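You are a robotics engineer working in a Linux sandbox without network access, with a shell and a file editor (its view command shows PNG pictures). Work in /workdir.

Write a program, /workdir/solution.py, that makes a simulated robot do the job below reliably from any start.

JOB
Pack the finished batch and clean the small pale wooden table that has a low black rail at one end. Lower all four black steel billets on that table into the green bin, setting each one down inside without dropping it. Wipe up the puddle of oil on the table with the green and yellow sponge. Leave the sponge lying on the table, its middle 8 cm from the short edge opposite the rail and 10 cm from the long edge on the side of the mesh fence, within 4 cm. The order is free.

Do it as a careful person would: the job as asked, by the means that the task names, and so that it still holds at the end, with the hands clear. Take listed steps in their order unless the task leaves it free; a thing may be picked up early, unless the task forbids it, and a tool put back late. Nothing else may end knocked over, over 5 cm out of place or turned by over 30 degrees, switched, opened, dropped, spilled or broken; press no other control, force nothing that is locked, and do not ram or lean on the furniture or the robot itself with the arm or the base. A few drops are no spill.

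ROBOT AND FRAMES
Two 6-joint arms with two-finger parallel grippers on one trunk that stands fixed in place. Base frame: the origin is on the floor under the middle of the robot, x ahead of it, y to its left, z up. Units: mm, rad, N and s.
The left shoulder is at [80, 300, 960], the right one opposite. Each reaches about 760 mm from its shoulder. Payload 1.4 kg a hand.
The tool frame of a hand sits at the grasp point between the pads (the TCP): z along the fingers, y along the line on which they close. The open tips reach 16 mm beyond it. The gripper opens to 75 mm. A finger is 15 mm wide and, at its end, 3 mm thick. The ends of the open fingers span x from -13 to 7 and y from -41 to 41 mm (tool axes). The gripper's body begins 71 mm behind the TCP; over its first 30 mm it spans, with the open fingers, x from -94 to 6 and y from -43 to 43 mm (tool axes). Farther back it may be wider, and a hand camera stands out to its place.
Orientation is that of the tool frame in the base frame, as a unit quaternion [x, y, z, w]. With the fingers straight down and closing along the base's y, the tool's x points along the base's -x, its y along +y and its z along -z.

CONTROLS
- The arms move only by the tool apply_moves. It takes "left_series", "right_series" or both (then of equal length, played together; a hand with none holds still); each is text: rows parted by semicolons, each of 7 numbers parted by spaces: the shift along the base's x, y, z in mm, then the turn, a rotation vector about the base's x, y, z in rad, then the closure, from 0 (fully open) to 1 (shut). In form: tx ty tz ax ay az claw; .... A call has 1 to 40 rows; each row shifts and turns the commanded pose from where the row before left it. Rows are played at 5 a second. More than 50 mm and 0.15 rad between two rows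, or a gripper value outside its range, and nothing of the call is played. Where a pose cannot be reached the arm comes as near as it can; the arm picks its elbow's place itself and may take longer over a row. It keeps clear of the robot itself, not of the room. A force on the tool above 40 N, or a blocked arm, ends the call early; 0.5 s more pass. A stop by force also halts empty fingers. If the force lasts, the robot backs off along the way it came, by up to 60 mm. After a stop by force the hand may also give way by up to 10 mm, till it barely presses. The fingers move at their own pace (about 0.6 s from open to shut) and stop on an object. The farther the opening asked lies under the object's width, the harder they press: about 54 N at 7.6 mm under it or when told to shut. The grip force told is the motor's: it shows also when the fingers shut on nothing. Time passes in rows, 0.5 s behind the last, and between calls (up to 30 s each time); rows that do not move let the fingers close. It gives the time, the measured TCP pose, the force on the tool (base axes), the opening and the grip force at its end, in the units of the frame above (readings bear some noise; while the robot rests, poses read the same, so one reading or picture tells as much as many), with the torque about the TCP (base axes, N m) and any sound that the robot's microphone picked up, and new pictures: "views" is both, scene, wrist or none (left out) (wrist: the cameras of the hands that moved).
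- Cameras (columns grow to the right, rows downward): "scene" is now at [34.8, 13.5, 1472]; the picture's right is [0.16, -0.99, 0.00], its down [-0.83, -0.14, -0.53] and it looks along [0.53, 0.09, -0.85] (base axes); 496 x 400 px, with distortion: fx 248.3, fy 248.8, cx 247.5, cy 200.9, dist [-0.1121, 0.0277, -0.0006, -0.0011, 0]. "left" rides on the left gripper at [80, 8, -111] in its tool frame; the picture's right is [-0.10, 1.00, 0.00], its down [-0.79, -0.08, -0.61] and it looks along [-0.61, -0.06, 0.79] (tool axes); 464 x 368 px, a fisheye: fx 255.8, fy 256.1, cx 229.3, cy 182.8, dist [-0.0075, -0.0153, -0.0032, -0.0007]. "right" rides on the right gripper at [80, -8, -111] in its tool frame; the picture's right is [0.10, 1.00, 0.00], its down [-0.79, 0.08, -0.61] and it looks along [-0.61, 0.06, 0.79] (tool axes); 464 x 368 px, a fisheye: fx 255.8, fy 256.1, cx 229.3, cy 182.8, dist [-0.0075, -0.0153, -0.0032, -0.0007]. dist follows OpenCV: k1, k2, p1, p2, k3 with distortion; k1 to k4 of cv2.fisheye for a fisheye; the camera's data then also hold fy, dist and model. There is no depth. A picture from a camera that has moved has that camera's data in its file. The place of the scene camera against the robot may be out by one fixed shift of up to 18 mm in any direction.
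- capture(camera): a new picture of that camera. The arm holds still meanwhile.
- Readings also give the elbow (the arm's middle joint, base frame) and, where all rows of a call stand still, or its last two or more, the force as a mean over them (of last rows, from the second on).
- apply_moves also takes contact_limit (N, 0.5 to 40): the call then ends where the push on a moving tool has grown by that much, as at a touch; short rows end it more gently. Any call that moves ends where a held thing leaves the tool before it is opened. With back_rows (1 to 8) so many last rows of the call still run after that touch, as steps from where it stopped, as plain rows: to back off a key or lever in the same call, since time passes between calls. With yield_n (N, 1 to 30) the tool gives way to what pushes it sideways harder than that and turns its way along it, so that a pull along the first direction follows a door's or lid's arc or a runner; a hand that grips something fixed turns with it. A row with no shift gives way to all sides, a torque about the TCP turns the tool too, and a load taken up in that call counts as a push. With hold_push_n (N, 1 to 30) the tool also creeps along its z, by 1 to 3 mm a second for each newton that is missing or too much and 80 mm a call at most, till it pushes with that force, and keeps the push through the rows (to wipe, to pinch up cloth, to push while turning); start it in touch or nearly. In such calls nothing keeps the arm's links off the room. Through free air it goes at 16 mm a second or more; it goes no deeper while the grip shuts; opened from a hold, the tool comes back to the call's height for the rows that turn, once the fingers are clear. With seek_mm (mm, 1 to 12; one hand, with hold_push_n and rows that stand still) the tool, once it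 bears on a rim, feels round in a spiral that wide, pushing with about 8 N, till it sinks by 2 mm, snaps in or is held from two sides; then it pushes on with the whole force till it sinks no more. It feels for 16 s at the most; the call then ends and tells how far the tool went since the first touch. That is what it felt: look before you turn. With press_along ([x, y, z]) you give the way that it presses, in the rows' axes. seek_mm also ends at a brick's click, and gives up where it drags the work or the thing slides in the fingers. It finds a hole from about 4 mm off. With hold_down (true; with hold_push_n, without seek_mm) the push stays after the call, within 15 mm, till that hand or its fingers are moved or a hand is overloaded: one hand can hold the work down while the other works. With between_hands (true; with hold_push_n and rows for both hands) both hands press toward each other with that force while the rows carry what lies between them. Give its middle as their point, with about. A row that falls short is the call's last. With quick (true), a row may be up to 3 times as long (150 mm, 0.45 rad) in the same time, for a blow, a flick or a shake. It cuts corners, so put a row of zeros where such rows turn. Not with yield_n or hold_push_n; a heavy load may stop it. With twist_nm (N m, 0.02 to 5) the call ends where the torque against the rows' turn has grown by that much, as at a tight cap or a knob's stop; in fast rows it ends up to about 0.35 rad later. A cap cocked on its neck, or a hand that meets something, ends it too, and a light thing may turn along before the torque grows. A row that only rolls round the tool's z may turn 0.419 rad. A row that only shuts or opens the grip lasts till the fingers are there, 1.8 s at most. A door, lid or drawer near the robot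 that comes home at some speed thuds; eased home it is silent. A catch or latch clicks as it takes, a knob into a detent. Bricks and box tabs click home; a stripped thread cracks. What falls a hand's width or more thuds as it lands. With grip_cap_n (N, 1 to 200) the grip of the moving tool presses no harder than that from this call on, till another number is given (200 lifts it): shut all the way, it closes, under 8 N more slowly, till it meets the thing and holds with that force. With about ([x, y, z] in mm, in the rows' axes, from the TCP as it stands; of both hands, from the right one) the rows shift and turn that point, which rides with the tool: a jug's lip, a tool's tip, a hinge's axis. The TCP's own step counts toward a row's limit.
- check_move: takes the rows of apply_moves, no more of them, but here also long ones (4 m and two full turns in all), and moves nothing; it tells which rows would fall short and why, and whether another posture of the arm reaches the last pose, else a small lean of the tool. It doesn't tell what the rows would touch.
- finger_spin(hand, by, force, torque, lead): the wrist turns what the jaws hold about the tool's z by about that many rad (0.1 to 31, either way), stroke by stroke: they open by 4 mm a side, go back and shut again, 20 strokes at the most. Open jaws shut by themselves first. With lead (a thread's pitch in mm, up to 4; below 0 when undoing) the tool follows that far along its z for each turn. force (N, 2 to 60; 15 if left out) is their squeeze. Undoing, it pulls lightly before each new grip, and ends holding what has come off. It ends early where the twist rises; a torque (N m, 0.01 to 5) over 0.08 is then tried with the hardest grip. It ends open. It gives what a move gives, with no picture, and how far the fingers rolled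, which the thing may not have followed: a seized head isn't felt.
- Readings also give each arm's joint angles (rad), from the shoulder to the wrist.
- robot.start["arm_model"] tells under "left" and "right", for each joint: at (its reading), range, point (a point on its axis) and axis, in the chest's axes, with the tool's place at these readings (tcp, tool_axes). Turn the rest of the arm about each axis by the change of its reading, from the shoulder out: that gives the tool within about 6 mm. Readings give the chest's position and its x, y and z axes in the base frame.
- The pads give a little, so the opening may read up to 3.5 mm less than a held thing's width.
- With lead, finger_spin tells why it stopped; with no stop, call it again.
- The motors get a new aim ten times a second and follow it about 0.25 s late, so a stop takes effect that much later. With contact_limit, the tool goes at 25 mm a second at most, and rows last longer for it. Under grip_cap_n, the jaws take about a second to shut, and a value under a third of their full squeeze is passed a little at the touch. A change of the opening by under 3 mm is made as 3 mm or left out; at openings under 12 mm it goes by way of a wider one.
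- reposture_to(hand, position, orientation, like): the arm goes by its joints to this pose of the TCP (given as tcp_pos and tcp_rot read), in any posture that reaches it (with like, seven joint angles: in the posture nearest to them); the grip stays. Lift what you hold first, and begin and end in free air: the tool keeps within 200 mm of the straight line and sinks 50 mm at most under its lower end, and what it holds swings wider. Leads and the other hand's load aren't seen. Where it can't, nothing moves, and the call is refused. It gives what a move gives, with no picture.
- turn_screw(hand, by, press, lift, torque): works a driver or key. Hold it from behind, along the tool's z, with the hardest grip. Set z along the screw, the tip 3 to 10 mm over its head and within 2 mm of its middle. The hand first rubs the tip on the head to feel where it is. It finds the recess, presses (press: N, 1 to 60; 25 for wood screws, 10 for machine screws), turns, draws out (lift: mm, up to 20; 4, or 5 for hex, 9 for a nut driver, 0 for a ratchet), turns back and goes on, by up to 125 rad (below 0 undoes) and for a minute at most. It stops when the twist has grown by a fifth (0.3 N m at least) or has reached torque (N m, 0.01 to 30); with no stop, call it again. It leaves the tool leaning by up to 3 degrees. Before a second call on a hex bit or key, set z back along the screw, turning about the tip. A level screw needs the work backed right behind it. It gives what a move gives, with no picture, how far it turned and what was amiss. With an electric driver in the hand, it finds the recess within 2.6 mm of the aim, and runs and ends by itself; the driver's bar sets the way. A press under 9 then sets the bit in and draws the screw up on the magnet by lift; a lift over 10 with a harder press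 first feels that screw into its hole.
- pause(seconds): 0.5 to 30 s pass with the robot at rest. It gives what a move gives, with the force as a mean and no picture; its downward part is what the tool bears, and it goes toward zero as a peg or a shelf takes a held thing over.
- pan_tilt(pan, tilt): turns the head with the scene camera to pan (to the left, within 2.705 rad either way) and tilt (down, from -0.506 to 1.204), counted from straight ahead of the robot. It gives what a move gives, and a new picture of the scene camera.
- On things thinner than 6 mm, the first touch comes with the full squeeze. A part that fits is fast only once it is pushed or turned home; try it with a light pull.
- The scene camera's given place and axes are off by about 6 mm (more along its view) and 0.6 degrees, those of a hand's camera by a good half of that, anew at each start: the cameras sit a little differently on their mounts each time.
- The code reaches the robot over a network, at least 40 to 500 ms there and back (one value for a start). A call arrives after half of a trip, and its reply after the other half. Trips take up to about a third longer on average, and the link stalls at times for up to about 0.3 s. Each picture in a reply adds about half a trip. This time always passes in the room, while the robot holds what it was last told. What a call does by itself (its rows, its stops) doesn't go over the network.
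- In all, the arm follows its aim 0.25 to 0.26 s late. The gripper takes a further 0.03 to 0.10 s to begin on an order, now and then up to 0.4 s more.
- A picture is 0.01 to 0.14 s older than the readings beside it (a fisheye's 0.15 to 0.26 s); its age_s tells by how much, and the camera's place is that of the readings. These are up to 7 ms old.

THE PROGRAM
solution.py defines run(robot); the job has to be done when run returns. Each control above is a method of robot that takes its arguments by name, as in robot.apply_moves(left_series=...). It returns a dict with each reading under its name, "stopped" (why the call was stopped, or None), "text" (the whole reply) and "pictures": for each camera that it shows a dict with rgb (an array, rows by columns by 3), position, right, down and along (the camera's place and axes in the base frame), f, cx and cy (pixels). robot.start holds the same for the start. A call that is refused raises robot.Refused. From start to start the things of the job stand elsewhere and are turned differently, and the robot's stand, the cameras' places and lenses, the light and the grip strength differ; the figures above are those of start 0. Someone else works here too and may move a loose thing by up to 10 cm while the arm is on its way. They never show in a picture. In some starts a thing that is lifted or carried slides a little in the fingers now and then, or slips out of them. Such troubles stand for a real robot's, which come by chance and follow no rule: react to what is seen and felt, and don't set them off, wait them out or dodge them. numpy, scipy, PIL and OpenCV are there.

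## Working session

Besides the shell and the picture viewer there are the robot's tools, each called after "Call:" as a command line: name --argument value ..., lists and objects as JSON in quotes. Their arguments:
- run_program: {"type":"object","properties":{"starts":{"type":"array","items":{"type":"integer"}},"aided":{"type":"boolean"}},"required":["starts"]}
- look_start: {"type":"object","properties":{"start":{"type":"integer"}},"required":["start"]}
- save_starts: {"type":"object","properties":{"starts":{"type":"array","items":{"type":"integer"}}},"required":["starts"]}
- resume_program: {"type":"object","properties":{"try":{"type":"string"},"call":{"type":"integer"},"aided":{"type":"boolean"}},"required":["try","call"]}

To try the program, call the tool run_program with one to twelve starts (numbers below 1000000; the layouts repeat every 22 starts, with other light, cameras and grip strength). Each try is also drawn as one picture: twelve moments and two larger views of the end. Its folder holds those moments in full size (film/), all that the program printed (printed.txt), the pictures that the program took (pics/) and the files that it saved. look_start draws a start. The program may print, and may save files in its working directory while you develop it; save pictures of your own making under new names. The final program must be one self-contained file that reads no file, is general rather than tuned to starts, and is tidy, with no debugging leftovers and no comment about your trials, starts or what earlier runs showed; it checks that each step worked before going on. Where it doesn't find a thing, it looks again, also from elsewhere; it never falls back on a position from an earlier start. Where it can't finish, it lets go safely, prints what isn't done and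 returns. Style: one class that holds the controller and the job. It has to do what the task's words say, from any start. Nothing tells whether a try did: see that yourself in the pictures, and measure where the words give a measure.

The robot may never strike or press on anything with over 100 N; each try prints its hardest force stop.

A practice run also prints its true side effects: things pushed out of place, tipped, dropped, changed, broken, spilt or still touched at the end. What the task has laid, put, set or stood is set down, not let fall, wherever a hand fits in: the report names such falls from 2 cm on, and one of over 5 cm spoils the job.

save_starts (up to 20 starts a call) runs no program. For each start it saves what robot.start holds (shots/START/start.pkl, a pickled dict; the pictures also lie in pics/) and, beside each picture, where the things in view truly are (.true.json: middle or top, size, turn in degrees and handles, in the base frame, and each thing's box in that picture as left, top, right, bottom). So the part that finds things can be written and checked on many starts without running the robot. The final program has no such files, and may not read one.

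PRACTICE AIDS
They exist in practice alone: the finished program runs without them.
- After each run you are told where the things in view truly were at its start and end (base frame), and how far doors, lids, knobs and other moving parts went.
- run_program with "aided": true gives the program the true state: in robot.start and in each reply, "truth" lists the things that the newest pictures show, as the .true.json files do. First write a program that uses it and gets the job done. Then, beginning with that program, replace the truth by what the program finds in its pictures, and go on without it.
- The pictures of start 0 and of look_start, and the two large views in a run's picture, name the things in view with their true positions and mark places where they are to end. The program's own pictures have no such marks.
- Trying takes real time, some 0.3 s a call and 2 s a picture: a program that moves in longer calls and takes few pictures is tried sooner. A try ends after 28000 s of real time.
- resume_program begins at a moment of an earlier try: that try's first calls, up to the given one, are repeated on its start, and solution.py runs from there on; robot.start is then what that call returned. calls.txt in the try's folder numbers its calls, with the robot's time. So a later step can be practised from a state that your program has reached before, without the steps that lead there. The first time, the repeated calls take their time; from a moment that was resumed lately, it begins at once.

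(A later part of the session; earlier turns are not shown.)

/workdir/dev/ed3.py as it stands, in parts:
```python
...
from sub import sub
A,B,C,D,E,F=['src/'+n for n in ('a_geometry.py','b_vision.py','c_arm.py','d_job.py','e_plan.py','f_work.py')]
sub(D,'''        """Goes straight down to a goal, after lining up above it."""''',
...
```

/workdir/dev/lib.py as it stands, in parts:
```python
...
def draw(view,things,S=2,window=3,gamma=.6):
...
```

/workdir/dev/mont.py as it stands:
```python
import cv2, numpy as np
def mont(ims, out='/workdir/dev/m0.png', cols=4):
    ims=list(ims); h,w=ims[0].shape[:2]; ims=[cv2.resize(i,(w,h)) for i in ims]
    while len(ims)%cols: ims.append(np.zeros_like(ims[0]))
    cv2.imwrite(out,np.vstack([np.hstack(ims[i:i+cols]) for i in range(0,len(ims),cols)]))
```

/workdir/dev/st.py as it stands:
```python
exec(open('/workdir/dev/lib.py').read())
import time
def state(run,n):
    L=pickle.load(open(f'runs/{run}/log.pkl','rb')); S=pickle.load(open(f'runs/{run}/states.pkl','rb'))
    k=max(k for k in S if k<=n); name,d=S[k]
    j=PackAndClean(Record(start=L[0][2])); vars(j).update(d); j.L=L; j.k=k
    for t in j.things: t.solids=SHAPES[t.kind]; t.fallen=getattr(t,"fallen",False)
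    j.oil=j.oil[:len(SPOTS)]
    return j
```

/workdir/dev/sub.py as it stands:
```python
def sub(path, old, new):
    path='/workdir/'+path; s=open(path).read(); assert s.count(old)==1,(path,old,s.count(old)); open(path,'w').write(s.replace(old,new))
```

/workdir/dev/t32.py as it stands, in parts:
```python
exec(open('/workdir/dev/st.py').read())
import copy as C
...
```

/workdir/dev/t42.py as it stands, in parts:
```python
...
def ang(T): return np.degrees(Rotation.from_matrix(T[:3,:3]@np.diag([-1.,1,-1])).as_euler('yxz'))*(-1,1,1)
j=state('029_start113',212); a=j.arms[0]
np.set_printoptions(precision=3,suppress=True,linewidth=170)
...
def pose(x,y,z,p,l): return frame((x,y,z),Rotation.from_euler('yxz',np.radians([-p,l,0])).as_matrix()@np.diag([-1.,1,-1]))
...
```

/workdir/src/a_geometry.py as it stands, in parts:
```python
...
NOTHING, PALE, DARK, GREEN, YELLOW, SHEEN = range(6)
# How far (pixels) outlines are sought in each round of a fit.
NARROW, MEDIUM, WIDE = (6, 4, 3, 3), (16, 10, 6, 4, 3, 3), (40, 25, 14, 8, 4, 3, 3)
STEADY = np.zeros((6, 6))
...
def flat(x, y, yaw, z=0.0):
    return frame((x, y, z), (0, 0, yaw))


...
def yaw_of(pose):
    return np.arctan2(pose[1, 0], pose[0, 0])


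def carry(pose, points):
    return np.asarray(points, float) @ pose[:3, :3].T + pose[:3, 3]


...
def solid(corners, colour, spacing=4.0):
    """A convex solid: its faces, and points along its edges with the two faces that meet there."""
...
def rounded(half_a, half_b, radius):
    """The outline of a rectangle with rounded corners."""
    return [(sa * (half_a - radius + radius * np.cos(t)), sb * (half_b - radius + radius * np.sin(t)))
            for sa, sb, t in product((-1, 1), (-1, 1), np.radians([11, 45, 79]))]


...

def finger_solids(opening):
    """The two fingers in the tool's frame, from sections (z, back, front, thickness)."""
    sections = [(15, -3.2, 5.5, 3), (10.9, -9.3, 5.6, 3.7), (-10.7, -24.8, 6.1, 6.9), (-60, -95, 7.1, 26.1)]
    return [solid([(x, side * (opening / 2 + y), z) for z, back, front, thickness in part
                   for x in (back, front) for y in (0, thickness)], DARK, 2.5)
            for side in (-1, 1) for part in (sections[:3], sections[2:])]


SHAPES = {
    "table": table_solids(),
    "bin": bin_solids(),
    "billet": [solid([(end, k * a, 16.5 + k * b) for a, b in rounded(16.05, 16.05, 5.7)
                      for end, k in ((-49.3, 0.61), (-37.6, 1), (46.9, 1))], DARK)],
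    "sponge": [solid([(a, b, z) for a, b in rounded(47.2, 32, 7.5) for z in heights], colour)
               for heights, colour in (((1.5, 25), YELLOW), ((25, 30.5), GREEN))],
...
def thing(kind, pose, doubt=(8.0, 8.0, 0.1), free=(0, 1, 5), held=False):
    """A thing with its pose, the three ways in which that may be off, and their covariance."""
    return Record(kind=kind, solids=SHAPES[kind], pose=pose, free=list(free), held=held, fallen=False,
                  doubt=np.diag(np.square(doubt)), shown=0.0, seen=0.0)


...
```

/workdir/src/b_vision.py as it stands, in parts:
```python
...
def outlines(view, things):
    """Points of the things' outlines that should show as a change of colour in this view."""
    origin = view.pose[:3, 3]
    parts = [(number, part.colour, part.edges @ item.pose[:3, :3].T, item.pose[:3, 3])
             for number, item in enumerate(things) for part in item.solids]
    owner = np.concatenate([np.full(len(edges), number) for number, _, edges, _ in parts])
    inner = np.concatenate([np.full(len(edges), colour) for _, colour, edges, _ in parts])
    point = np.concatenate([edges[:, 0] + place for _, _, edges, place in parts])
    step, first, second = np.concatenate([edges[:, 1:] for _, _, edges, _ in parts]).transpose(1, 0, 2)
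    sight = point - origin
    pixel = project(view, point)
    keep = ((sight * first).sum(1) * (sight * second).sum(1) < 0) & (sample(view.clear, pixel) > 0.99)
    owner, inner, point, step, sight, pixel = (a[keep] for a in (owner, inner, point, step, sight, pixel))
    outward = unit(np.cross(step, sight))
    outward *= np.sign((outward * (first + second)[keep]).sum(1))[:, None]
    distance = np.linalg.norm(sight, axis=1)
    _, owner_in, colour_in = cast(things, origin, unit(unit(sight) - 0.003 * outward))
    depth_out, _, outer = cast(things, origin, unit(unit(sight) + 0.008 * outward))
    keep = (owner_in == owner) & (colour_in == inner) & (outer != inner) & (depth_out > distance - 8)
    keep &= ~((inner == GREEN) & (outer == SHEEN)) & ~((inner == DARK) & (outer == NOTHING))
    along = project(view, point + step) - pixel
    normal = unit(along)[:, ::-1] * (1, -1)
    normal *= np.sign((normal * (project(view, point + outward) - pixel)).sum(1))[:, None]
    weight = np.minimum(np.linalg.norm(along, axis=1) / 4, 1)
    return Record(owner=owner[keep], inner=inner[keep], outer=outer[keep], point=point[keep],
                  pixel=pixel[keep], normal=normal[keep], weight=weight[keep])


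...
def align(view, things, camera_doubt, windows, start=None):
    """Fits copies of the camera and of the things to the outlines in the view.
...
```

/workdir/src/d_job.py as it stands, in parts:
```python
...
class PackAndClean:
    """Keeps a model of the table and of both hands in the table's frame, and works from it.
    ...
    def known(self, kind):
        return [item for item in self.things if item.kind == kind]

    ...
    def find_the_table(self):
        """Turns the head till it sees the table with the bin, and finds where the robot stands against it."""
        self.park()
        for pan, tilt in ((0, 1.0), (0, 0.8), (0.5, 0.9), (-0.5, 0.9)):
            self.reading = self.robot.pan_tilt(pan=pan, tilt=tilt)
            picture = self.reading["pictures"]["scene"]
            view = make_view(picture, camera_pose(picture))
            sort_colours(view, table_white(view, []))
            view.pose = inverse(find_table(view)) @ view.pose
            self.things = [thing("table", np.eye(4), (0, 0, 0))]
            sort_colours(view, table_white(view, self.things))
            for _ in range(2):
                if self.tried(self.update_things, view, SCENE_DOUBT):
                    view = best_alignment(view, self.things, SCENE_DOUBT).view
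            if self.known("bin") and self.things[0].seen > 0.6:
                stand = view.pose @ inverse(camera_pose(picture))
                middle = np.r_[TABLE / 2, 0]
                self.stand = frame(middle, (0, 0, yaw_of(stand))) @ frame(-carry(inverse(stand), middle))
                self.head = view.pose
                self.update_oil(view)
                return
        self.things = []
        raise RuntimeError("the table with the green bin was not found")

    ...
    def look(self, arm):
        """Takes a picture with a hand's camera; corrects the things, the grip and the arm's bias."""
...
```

```bash
cd /workdir && sed -n '44,51p;58p;62,69p;76p;90p;94,104p;134p;138,153p' runs/030_start120/notes.txt | cut -c1-200; cd runs/030_start120; python - <<'EOF'
import cv2,glob,numpy as np,sys
sys.path.insert(0,'/workdir/dev')
from mont import mont
fs=sorted(glob.glob('v*.jpg')); print([f[1:4] for f in fs][:45])
pick=[f for f in fs if int(f[1:4]) in range(78,114)][:8]
T=[]
for f in pick:
    im=cv2.imread(f)
    if im.shape[1]>720: im=cv2.resize(im[200:460,230:550],None,fx=2,fy=2)
    im=cv2.resize(im,(480,384)); cv2.putText(im,f,(5,18),0,.6,(0,0,255),2); T.append(im)
mont(T)
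EOF
```

```text
 63 go r [  81.2 -185.8  208. ] [0. 0. 0.] off [-1.   0.7 -0.4] [0.  0.3 0.2] F [-2.5  0.9 -1.1] op 44.8 el 1.85 t 92.6
 65 go l [ 70. 174. 205.] [ 5.7  0.  -0. ] off [-0.   1.   1.5] [-0.1 -0.  -0.1] F [-3.1  3.1 -1.5] op 75.0 el 1.37 t 96.5
 67 look l [ 71.6 176.7 206.4] [ 5.7 -0.1  0. ] d [ 1.6  1.7 -0. ] [-0.   0.   0.1] sd [0.9 1.1 0.6] tab121/99 bin106/92 spo56/99 bil51/98 bil49/99 bil27/99 bil52/84 0.2s
 69 go l [ 76.9 145.7 124.7] [ 28.   0. -45.] off [-0.9 -2.2  0.1] [-0.1 -0.2 -0.2] F [-1.   0.2  1.5] op 54.0 el 1.90 t 102.5
 71 look l [ 78.  141.8 122. ] [ 27.7  -0.1 -45.5] d [ 2.1 -1.8 -2. ] [ 0.1  0.4 -0.4] sd [0.6 0.7 0.6] tab79/99 bin119/91 spo76/99 bil27/96 bil63/99 bil50/98 0.1s
 73 go l [ 76.4 145.5 118. ] [ 28.    0.  -44.8] off [-1.7  0.8 -2.5] [ 0.3  0.2 -0.3] F [ 2.4 -1.9 -0.6] op 54.0 el 1.93 t 106.0
 75 go l [ 76.4 145.5  59.7] [ 28.    0.  -44.8] off [0.5 0.5 0.6] [0.2 0.  0.3] F [-0.4  0.4  2.2] op 54.0 el 2.00 t 108.9
 77 look l [ 77.8 144.8  59.4] [ 27.9  -0.1 -44.7] d [ 0.9 -1.1 -0.9] [-0.2  0.1 -0.2] sd [0.5 0.6 0.5] tab54/99 bin70/98 spo47/90 bil49/95 bil38/99 bil65/0 1.0s
  model bin(288,265,0|0) spo(216,75,0|90) bil(71,221,0|0) bil(75,68,0|0) bil(62,329,0|0) bil(108,134,0|136)
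 83 go l [ 70. 174. 205.] [ 5.7  0.  -0. ] off [0.5 1.6 0. ] [-0.   0.1  0.3] F [-3.5  3.8 -1.4] op 75.0 el 1.38 t 124.5
 85 look l [ 70.2 176.6 206.6] [5.9 0.1 0.7] d [-0.6  1.4  1.1] [ 0.2 -0.2  0.4] sd [1.  1.2 0.7] tab121/99 bin105/92 spo57/98 bil51/98 bil49/96 bil27/99 bil49/80 0.2s
 87 go l [111.3 132.9 124.7] [ 28.    0.  -43.4] off [-0.8 -0.4  0.2] [ 0.1 -0.1  0.1] F [-1.5  2.5  1.3] op 46.1 el 1.76 t 130.4
 89 look l [110.9 133.2 125.1] [ 27.8   0.4 -43.7] d [0.5 0.8 0.3] [ 0.3  0.  -0.4] sd [0.5 0.7 0.6] tab81/99 bin120/90 spo86/99 bil5/99 bil68/99 bil54/74 0.3s
 91 go l [110.3 132.3  59.7] [ 28.    0.  -44.3] off [-0.9  0.7 -0.5] [0.1 0.1 0.2] F [-2.2  0.   1.7] op 46.1 el 1.86 t 135.2
 93 look l [109.1 132.8  58.9] [ 27.9  -0.1 -44.2] d [-0.3 -0.2 -0.3] [-0.2  0.  -0. ] sd [0.5 0.5 0.4] tab52/97 bin68/85 spo64/98 bil30/99 bil41/97 bil71/52 0.3s
 95 go l [109.2 132.8  24.7] [ 28.    0.  -44.7] off [ 0.6 -0.5  1.3] [-0.  -0.1  0.1] F [-1.5  0.5  1.9] op 46.1 el 1.88 t 139.0
 97 look l [108.9 132.5  25.8] [ 28.1  -0.  -44.7] d [-0.8  0.3 -0.1] [-0.1 -0.  -0.1] sd [0.4 0.6 0.3] tab45/99 bin36/94 spo12/88 bil40/94 bil25/99 bil49/62 0.8s
  model bin(287,265,0|0) spo(215,75,0|90) bil(71,221,0|0) bil(75,68,0|0) bil(63,329,0|0) bil(110,133,0|136)
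  model bin(287,265,0|0) spo(215,75,0|90) bil(72,221,0|0) bil(75,68,0|0) bil(63,329,0|0) bil(102,139,0|-44)
115 go l [ 70. 174. 205.] [ 5.7  0.  -0. ] off [-0.8  0.8  1.1] [-0.1  0.2  0. ] F [-5.4  6.3 -2.6] op 75.0 el 1.37 t 175.8
117 look l [ 69.5 172.6 206.4] [ 5.8 -0.4  0.3] d [ 0.4 -2.2  0.3] [-0.3 -0.3  0.3] sd [0.9 1.1 0.6] tab120/99 bin103/86 spo56/99 bil51/94 bil49/98 bil27/99 bil50/69 0.4s
119 go l [102.5 140.5 124.7] [ 28.    0.  -44.5] off [-0.3  0.4  0.7] [-0.1 -0.2 -0.1] F [-0.2 -0.2  1.4] op 54.0 el 1.83 t 182.0
121 look l [102.1 142.5 124.9] [ 27.8   0.2 -44.9] d [-0.1  1.6 -0.5] [ 0.3  0.2 -0.3] sd [0.5 0.7 0.6] tab79/99 bin124/90 spo82/99 bil14/99 bil67/99 bil59/81 0.2s
123 go l [101.7 140.3  59.7] [ 28.    0.  -44.7] off [-0.4  0.8 -1.3] [0.2 0.2 0.2] F [ 0.4 -0.8  2.1] op 54.0 el 1.92 t 186.7
125 look l [101.7 142.1  57.7] [ 27.6  -0.2 -44.5] d [ 0.5  0.9 -0.3] [-0.1  0.1 -0. ] sd [0.5 0.5 0.4] tab48/98 bin69/97 spo52/98 bil38/97 bil43/99 bil71/62 0.3s
127 go l [100.5 141.   24.7] [ 28.    0.  -44.8] off [0.3 0.4 0.9] [ 0.1 -0.1 -0. ] F [0.4 0.4 2.1] op 54.0 el 1.94 t 190.5
129 look l [101.1 141.6  25.2] [ 28.1   0.  -44.7] d [ 0.6 -0.2  0.5] [-0.3 -0.1  0.2] sd [0.4 0.5 0.3] tab47/99 bin34/79 spo13/99 bil47/97 bil27/99 bil60/79 0.4s
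132 go l [100.5 140.7  70.1] [ 28.3  -0.1 -44.7] off [ 3.9 -3.5 -1. ] [-0.6 -1.  -0.2] F [  0.9  -0.6 -11.4] op 32.8 el 1.91 t 196.8
134 look l [101.6 137.4  65. ] [ 28.8  -0.1 -45. ] d [-2.8  0.2 -4.1] [ 0.3  0.7 -0.1] sd [0.4 0.6 0.4] tab51/98 bin75/96 spo34/99 bil33/99 bil30/99 bil24/63 0.2s
      load [100.8 138.2  39.3] [ -0.1  -0.5 -45. ] pad [ 6.4  0.  20.4] true-model [ 7.3 -6.7  1.4] tilt 1
  model bin(287,265,0|0) spo(215,75,0|90) bil(71,220,0|0) bil(75,68,0|0) bil(62,328,0|0) bil(101,140,0|0)
161 go l [ 70. 174. 205.] [ 5.7  0.  -0. ] off [-0.4 -0.4  0.8] [-0.2  0.2 -0.1] F [-3.7  4.3 -1.7] op 74.8 el 1.37 t 241.8
163 look l [ 69.8 173.3 207.1] [ 6.1 -0.   0.1] d [ 0.2 -0.2  1.4] [ 0.2 -0.6  0.2] sd [1.1 1.2 0.7] tab120/99 bin105/89 spo56/97 bil51/91 bil49/98 bil27/99 bil49/78 0.4s
165 go l [100.6 140.1 124.7] [28.   0.  -0.8] off [-0.7 -0.1  1.4] [ 0.1 -0.   0.3] F [0.4 0.1 2.6] op 53.8 el 1.66 t 246.7
167 look l [100.1 140.6 125.4] [27.8  0.3 -0.6] d [ 0.1  0.5 -0.6] [ 0.2  0.2 -0.1] sd [0.6 0.7 0.4] tab77/99 bin114/87 spo83/96 bil44/99 bil56/98 bil15/99 bil57/86 0.2s
169 go l [ 99.9 140.2  59.7] [28.   0.  -0.7] off [-0.4  0.1 -0.8] [ 0.2  0.  -0.1] F [ 0.7 -0.8  1.3] op 53.8 el 1.76 t 251.4
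171 look l [ 99.9 141.5  58.6] [27.9  0.1 -0.9] d [ 0.5  1.2 -0.3] [-0.1  0.1 -0.1] sd [0.5 0.6 0.4] tab48/99 bin98/98 spo55/95 bil68/91 bil73/91 bil14/99 bil71/72 0.3s
173 go l [100.  140.4  24.7] [28.   0.  -0.7] off [-0.1  0.4 -1.6] [0.1 0.  0.1] F [0.  0.9 1.3] op 53.8 el 1.78 t 255.2
175 look l [100.  141.4  22.9] [27.9  0.2 -0.6] d [ 0.1  0.6 -0.2] [ 0.1  0.  -0. ] sd [0.3 0.6 0.4] tab22/99 bin75/96 spo11/99 bil74/94 bil44/95 bil8/99 bil61/71 0.3s
178 go l [100.  140.8  67.9] [27.9  0.1 -0.7] off [ 2.2 -1.5 -1.2] [-0.6 -0.8  0.3] F [  1.3  -0.3 -10.1] op 32.8 el 1.75 t 261.1
180 look l [100.  139.3  63.3] [28.2 -0.6 -0.4] d [-2.2 -0.1 -3.3] [-0.   0.5  0. ] sd [0.5 0.6 0.4] tab48/99 bin111/95 spo41/98 bil66/84 bil72/92 bil14/99 bil34/51 0.2s
      load [101.4 139.   39.9] [-0.6 -0.3 -0.4] pad [ 3.8  0.  18.2] true-model [10.7  0.4  0.8] tilt 1
>> stow
SET bin [337.6 237.2   6.6] [-16.   0.   0.]
182 go l [328.5 248.4 174.2] [ 27.9 -16.    0. ] off [2.5 2.3 3. ] [ 0.3 -0.4  0.1] F [-7.5  2.4 -9. ] op 32.8 el 1.18 t 267.7
184 look l [329.7 249.6 181. ] [ 28.8 -14.9  -0.9] d [-1.3 -1.2  3.9] [ 0.8 -0.4 -0.8] sd [1.2 1.1 0.4] tab37/91 bin152/91 bil21/60 0.2s
      load [329.2 243.  156. ] [-15.    8.1  -3.1] pad [ 2.4  0.  21.3] true-model [8.3 0.5 2.4] tilt 15
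['005', '009', '013', '019', '023', '029', '033', '037', '041', '046', '050', '061', '067', '071', '077', '081', '085', '089', '093', '097', '101', '105', '109', '113', '117', '121', '125', '129', '134', '155', '159', '163', '167', '171', '175', '180', '184', '188', '192', '198', '210', '214', '218', '224', '234']
```

View /workdir/dev/m0.png

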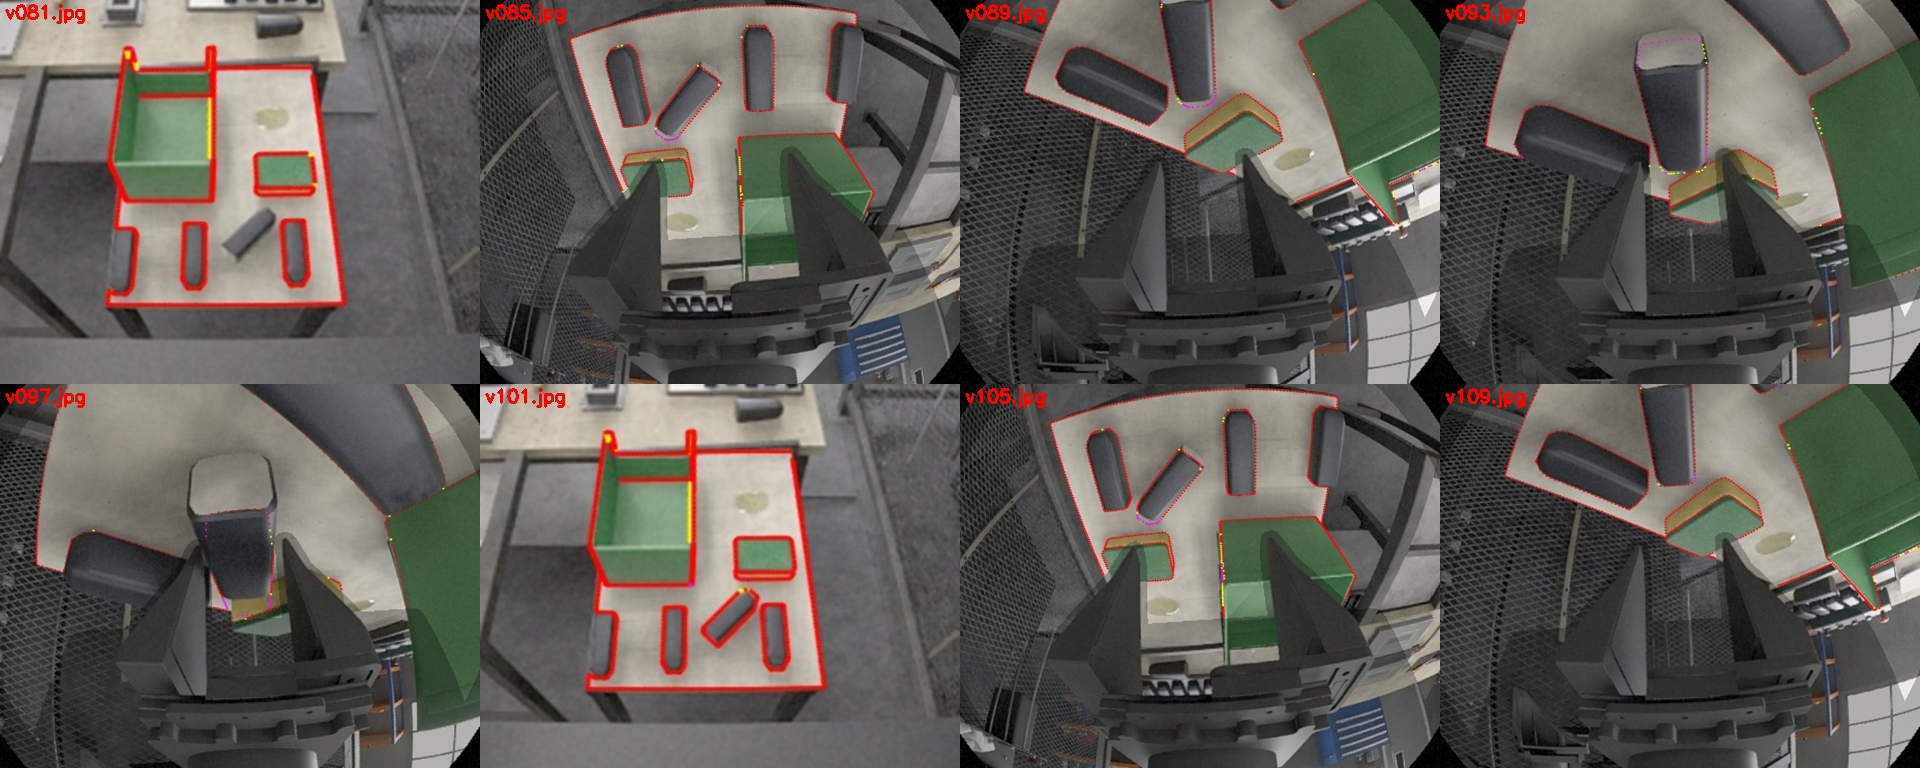

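```bash
cd /workdir && sed -n '218,400p' runs/030_start120/notes.txt | grep '^>>\|!!\|^SET\|??\|truth\|SURVEY\|model b' | cut -c1-165 | head -24; cat > dev/t43.py <<'EOF'
exec(open('/workdir/dev/st.py').read())
T=[]
for run,ns in (('030_start120',(93,97,134,184,192)),('029_start113',(None,))):
    L=pickle.load(open(f'runs/{run}/log.pkl','rb'))
    if ns==(None,):
        caps=[i for i,(n,k,r) in enumerate(L) if n=='capture' and 140<i<190]; ns=caps[2:3]+caps[4:5]+caps[6:7]
    for n in ns:
        p=list(L[n][2]['pictures'].values())[0]; im=(255*(p['rgb'][...,::-1]/255.)**.7).astype('uint8')
        im=cv2.resize(im[20:220,150:330],None,fx=2.2,fy=2.2,interpolation=cv2.INTER_CUBIC); cv2.putText(im,f'{run[:3]} {n}',(5,18),0,.6,(0,0,255),2); T.append(im)
mont(T)
EOF
python dev/t43.py
```

```text
>> pick
>> rub
>> lay_down
SET table [185.  65.   0.] [ 0.   0.  90.6]
  truth let(75,68,16|0,0) bin(301,269,62|-4,0) let(141,155,16|-180,0) let(72,221,16|0,0) let(62,328,16|0,0) nge(186,66,16|None,None) 
  model bin(300,273,0|-4) bil(74,222,0|179) bil(75,70,0|0) bil(62,328,0|0) bil(140,155,0|179) spo(184,68,0|90)
SURVEY 316 oil 0 tab69/99 bin89/95 bil18/99 bil18/99 bil11/99 bil17/82 spo30/92 
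  truth let(75,68,16|0,0) bin(301,269,62|-4,0) let(141,155,16|-180,0) let(72,221,16|0,0) let(62,328,16|0,0) nge(186,66,16|None,None) 
  model bin(300,272,0|-3) bil(74,221,0|179) bil(75,70,0|0) bil(62,329,0|0) bil(140,156,0|179) spo(185,68,0|90)
>> use_sponge
>> pick
>> lay_down
SET table [185.  65.   0.] [0. 0. 0.]
  truth let(75,68,16|0,0) bin(301,269,62|-4,0) let(141,155,16|-180,0) let(72,221,16|0,0) let(62,328,16|0,0) nge(186,63,16|None,None) 
  model bin(301,271,0|-3) bil(73,222,0|0) bil(76,69,0|0) bil(62,329,0|0) bil(139,156,0|179) spo(185,64,0|0)
SURVEY 357 oil 0 tab69/99 bin89/94 bil18/99 bil18/99 bil11/99 bil17/83 spo27/89 
  truth let(75,68,16|0,0) bin(301,269,62|-4,0) let(141,155,16|-180,0) let(72,221,16|0,0) let(62,328,16|0,0) nge(186,63,16|None,None) 
  model bin(301,271,0|-3) bil(72,222,0|0) bil(76,69,0|0) bil(62,329,0|0) bil(139,156,0|179) spo(185,64,0|0)
>> use_sponge
>> pick
>> lay_down
SET table [185.  65.   0.] [0. 0. 0.]
  truth let(75,68,16|0,0) bin(301,269,62|-4,0) let(141,155,16|-180,0) let(72,221,16|0,0) let(62,328,16|0,0) nge(187,63,16|None,None) 
  model bin(301,270,0|-3) bil(72,222,0|0) bil(75,68,0|0) bil(62,329,0|0) bil(141,156,0|179) spo(187,64,0|0)
```

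View /workdir/dev/m0.png

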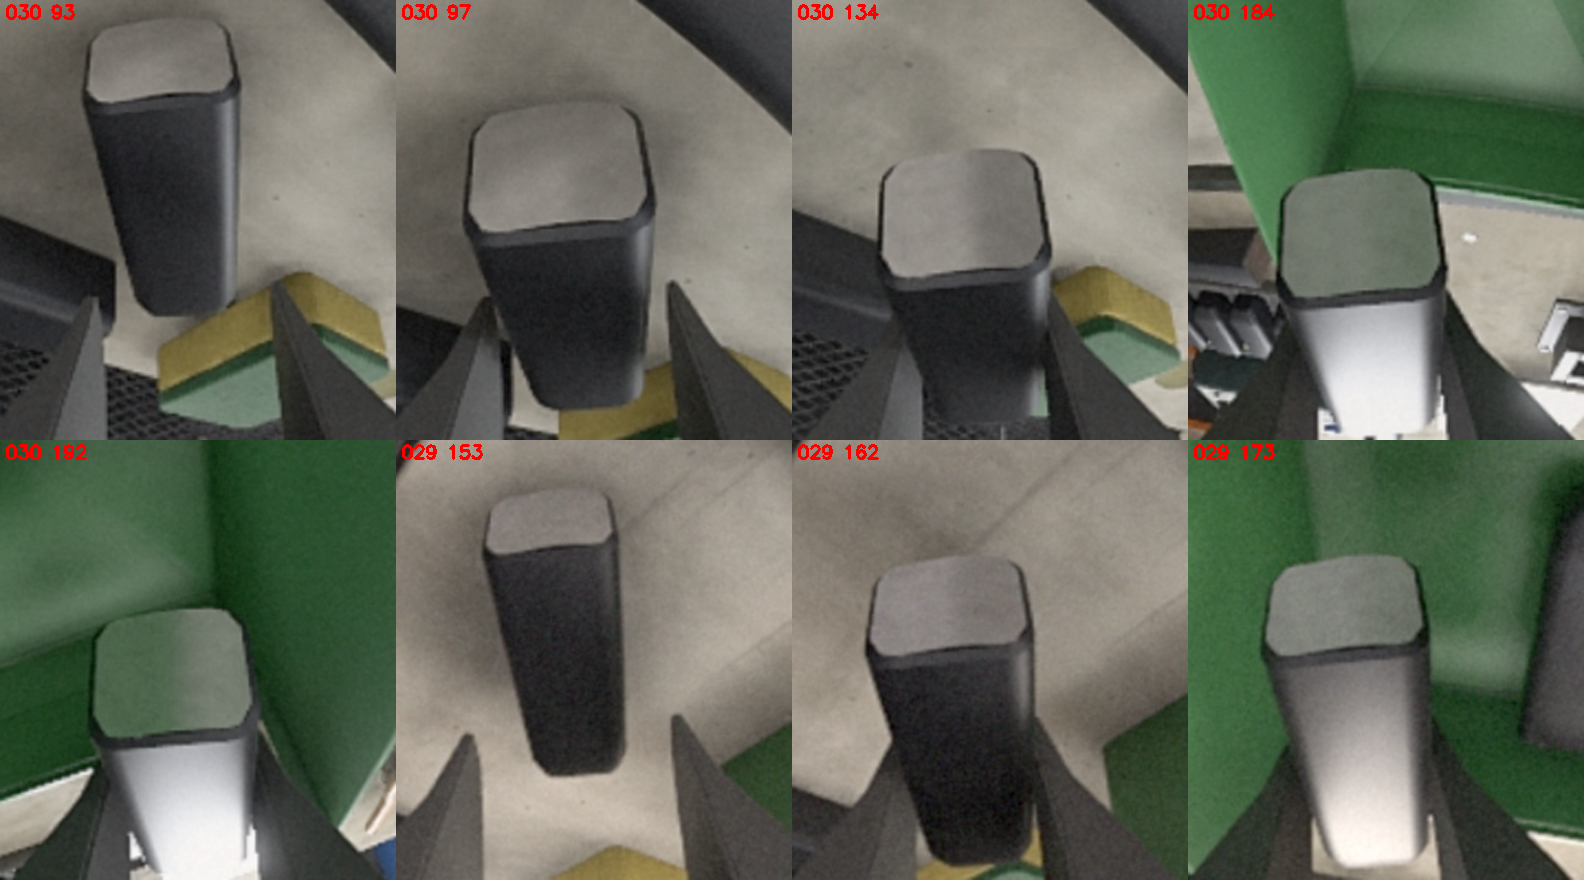

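```bash
cd /workdir && cp -r src dev/bak/src_030 && cat > dev/ed4.py <<'EOF'
import sys; sys.path.insert(0,'/workdir/dev')
from sub import sub
A,B,C,D,E,F=['src/'+n for n in ('a_geometry.py','b_vision.py','c_arm.py','d_job.py','e_plan.py','f_work.py')]
sub(A,'''    "billet": [solid([(end, k * a, 16.5 + k * b) for a, b in rounded(16.05, 16.05, 5.7)
                      for end, k in ((-49.3, 0.61), (-37.6, 1), (46.9, 1))], DARK)],
''','''    "billet": billet_solids(),
''')
sub(A,'''def finger_solids(opening):''','''def billet_solids():
    """The black bar, tapered at one end, and the bright ground face at its other end."""
    bar, face = [(-49.3, 0.61), (-37.6, 1), (46.9, 1)], [(48.8, 0.89), (49, 0.89)]
    return [solid([(x, k * a, 16.5 + k * b) for a, b in rounded(16.05, 16.05, 5.7) for x, k in sections], colour)
            for sections, colour in ((bar, DARK), (face, PALE))]


def finger_solids(opening):''')
sub(A,'''    return [solid([(x, k * a, 16.5 + k * b) for a, b in rounded(16.05, 16.05, 5.7) for x, k in sections], colour)
''','''    profile = rounded(16.05, 16.05, 5.7)
    return [solid([(x, k * a, 16.5 + k * b) for a, b in profile for x, k in sections], colour)
''')
sub(B,'''    keep &= ~((inner == GREEN) & (outer == SHEEN)) & ~((inner == DARK) & (outer == NOTHING))
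''','''    for faint in FAINT_OUTLINES:
        keep &= (inner != faint[0]) | (outer != faint[1])
''')
sub(A,'''# How far (pixels) outlines are sought''','''# Colours (in front, behind) between which no outline can be relied on.
FAINT_OUTLINES = [(GREEN, SHEEN), (DARK, NOTHING), (PALE, GREEN), (PALE, SHEEN)]
# How far (pixels) outlines are sought''')
EOF
python dev/ed4.py; cat > dev/t44.py <<'EOF'
exec(open('/workdir/dev/lib.py').read())
import copy as C
if len(sys.argv)>1 and sys.argv[1]=='old': SHAPES['billet']=SHAPES['billet'][:1]
PackAndClean.rest=lambda s,a:None
O=np.array([244,-185.6,720]); T=[]
for run,ns in (('030_start120',(67,71,77,81,85,89,93,97,101,129,134,159,171,175,180,184,188,192)),('029_start113',(149,153,157,162,166,170,173,177))):
    L=pickle.load(open(f'runs/{run}/log.pkl','rb')); S=pickle.load(open(f'runs/{run}/states.pkl','rb'))
    for n in ns:
        if n not in S: continue
        name,d=C.deepcopy(S[n]); j=PackAndClean(Record(start=L[0][2],capture=lambda camera:L[n][2])); vars(j).update(d)
        arm=[a for a in j.arms if a.name==name][0]
        for t in j.things+([arm.load] if arm.load else []): t.solids=SHAPES[t.kind]
        tr=[t for t in L[n][2]['truth'] if t['name']=='ground steel billet']
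        rng=np.random.default_rng(n)
        odd=[t for t in tr if abs((t['yaw']-90+180)%360-180)>20 or abs(t['centre'][2]-736)>8 or abs(t['centre'][1]+40)<12]
        if not arm.load:
            if not odd: continue
            t=odd[0]; c=np.array(t['centre'])-O
            it=min(j.known('billet'),key=lambda b:np.linalg.norm(b.pose[:2,3]-c[:2]))
            if np.linalg.norm(it.pose[:2,3]-c[:2])>20: continue
            it.pose=flat(*(c[:2]+rng.normal(size=2)*2),np.radians(t['yaw']-90)); it.doubt=np.diag([4,9,.0009])
        v=j.look(arm)
        if arm.load:
            m=carry(arm.load.pose,(0,0,16.3)); t=min(tr,key=lambda t:np.linalg.norm(np.array(t['centre'])-O-m)); h=thing('billet',arm.load.pose,(1,1,.015),(0,2,4),held=True)
            f=align(v,j.things+[h],STEADY,(3,)).things[-1]
            print(run,n,'held err',np.array(t['centre'])-O-m,'seen %d/%d'%(f.shown,100*f.seen)); T.append(draw(v,j.things+[h],1.2))
        else:
            print(run,n,'err',c[:2]-it.pose[:2,3],'yaw %.0f/%.0f'%(np.degrees(yaw_of(it.pose)),t['yaw']-90),'seen %d/%d'%(it.shown,100*it.seen))
            if n in (85,93,97,175): T.append(draw(v,j.things,1.2))
mont([t[:330,100:460] for t in T[:10]],cols=5)
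EOF
echo OLD; python dev/t44.py old; echo NEW; python dev/t44.py
```

```text
OLD
030_start120 67 err [-0.6 -0.5] yaw 135/-225 seen 51/86
030_start120 71 err [ 1.  -1.1] yaw 135/-225 seen 51/98
030_start120 85 err [-5.1  2.2] yaw 136/-225 seen 49/80
030_start120 89 err [ 0.9 -1.1] yaw 135/-225 seen 51/96
030_start120 93 err [ 0.8 -0.8] yaw 135/-225 seen 72/76
030_start120 97 err [ 2.1 -1.6] yaw 135/-225 seen 58/80
030_start120 129 err [ 1.7 -1. ] yaw 135/-225 seen 59/78
030_start120 134 held err [ 7.3 -6.7  1.4] seen 24/60
030_start120 171 err [1.2 0.3] yaw 179/-181 seen 69/78
030_start120 175 err [1.6 0.5] yaw 179/-181 seen 58/74
030_start120 180 held err [10.7  0.4  0.8] seen 36/47
030_start120 184 held err [8.3 0.5 2.4] seen 17/99
030_start120 188 held err [8.8 0.4 2.7] seen 16/99
030_start120 192 held err [8.4 0.2 3.4] seen 21/76
029_start113 149 err [ 0.1 -0.8] yaw 135/-225 seen 64/82
029_start113 153 err [-0.3 -0.5] yaw 135/-225 seen 71/85
029_start113 157 err [-0.4 -0.8] yaw 135/-225 seen 71/86
029_start113 162 held err [ 0.7 -1.1  0.1] seen 39/76
029_start113 173 held err [0.1 0.7 0.1] seen 32/99
029_start113 177 held err [-0.1  1.3  0.6] seen 33/96
NEW
030_start120 67 err [-0.1 -0.9] yaw 136/-225 seen 52/97
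030_start120 71 err [ 0.2 -0.4] yaw 135/-225 seen 59/98
030_start120 85 err [-0.6 -0.7] yaw 136/-225 seen 50/93
030_start120 89 err [ 0.  -0.3] yaw 135/-225 seen 58/94
030_start120 93 err [ 0.5 -0.5] yaw 135/-225 seen 82/84
030_start120 97 err [ 1.7 -1.1] yaw 135/-225 seen 69/87
030_start120 129 err [ 1.4 -0.6] yaw 135/-225 seen 68/93
030_start120 134 held err [ 7.3 -6.7  1.4] seen 24/60
030_start120 171 err [0.3 0.3] yaw 179/-181 seen 80/90
030_start120 175 err [0.7 0.6] yaw 179/-181 seen 70/82
030_start120 180 held err [10.7  0.4  0.8] seen 36/47
030_start120 184 held err [8.3 0.5 2.4] seen 17/99
030_start120 188 held err [8.8 0.4 2.7] seen 16/99
030_start120 192 held err [8.4 0.2 3.4] seen 21/76
029_start113 149 err [-0.6 -0.1] yaw 135/-225 seen 63/94
029_start113 153 err [-0.8  0. ] yaw 135/-225 seen 74/91
029_start113 157 err [-0.9 -0.3] yaw 135/-225 seen 80/93
029_start113 162 held err [ 0.7 -1.1  0.1] seen 48/83
029_start113 173 held err [0.1 0.7 0.1] seen 41/83
029_start113 177 held err [-0.1  1.3  0.6] seen 42/81
```

```bash
cd /workdir && ls && ls src dev && wc -l src/*.py && cat dev/build.sh && cat dev/main.py
```

```text
__pycache__
dev
pics
runs
shots
solution.py
src
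start0
dev:
bak
build.sh
cam.py
e1.py
e10.py
e11.py
e12.py
e13.py
e2.py
e3.py
e4.py
e5.py
e6.py
e7.py
e8.py
e9.py
ed2.py
ed3.py
ed4.py
explore_base.py
hooks.py
kin.py
lib.py
m0.png
m1.png
main.py
mont.py
mont2.py
oil.py
oil2.py
oil3.py
rail.pkl
res.py
scan.py
show.py
st.py
sub.py
t1.py
t10.py
t11.py
t12.py
t13.py
t14.py
t15.py
t16.py
t17.py
t18.py
t19.py
t2.py
t20.py
t21.py
t22.py
t23.py
t24.py
t25.py
t26.py
t27.py
t28.py
t29.py
t3.py
t30.py
t31.py
t32.py
t33.py
t34.py
t35.py
t36.py
t37.py
t4.py
t40.py
t41.py
t42.py
t43.py
t44.py
t5.py
t6.py
t7.py
t8.py
t9.py
tidy1.py

src:
a_geometry.py
b_vision.py
c_arm.py
d_job.py
e_plan.py
f_work.py
  227 src/a_geometry.py
  311 src/b_vision.py
  131 src/c_arm.py
  349 src/d_job.py
  161 src/e_plan.py
  203 src/f_work.py
 1382 total
#!/bin/bash
# usage: build.sh [extra files...]
cd /workdir; cat src/[a-z]_*.py "$@" > solution.py; python -m py_compile solution.py


def run(robot):
    PackAndClean(robot).work()
```

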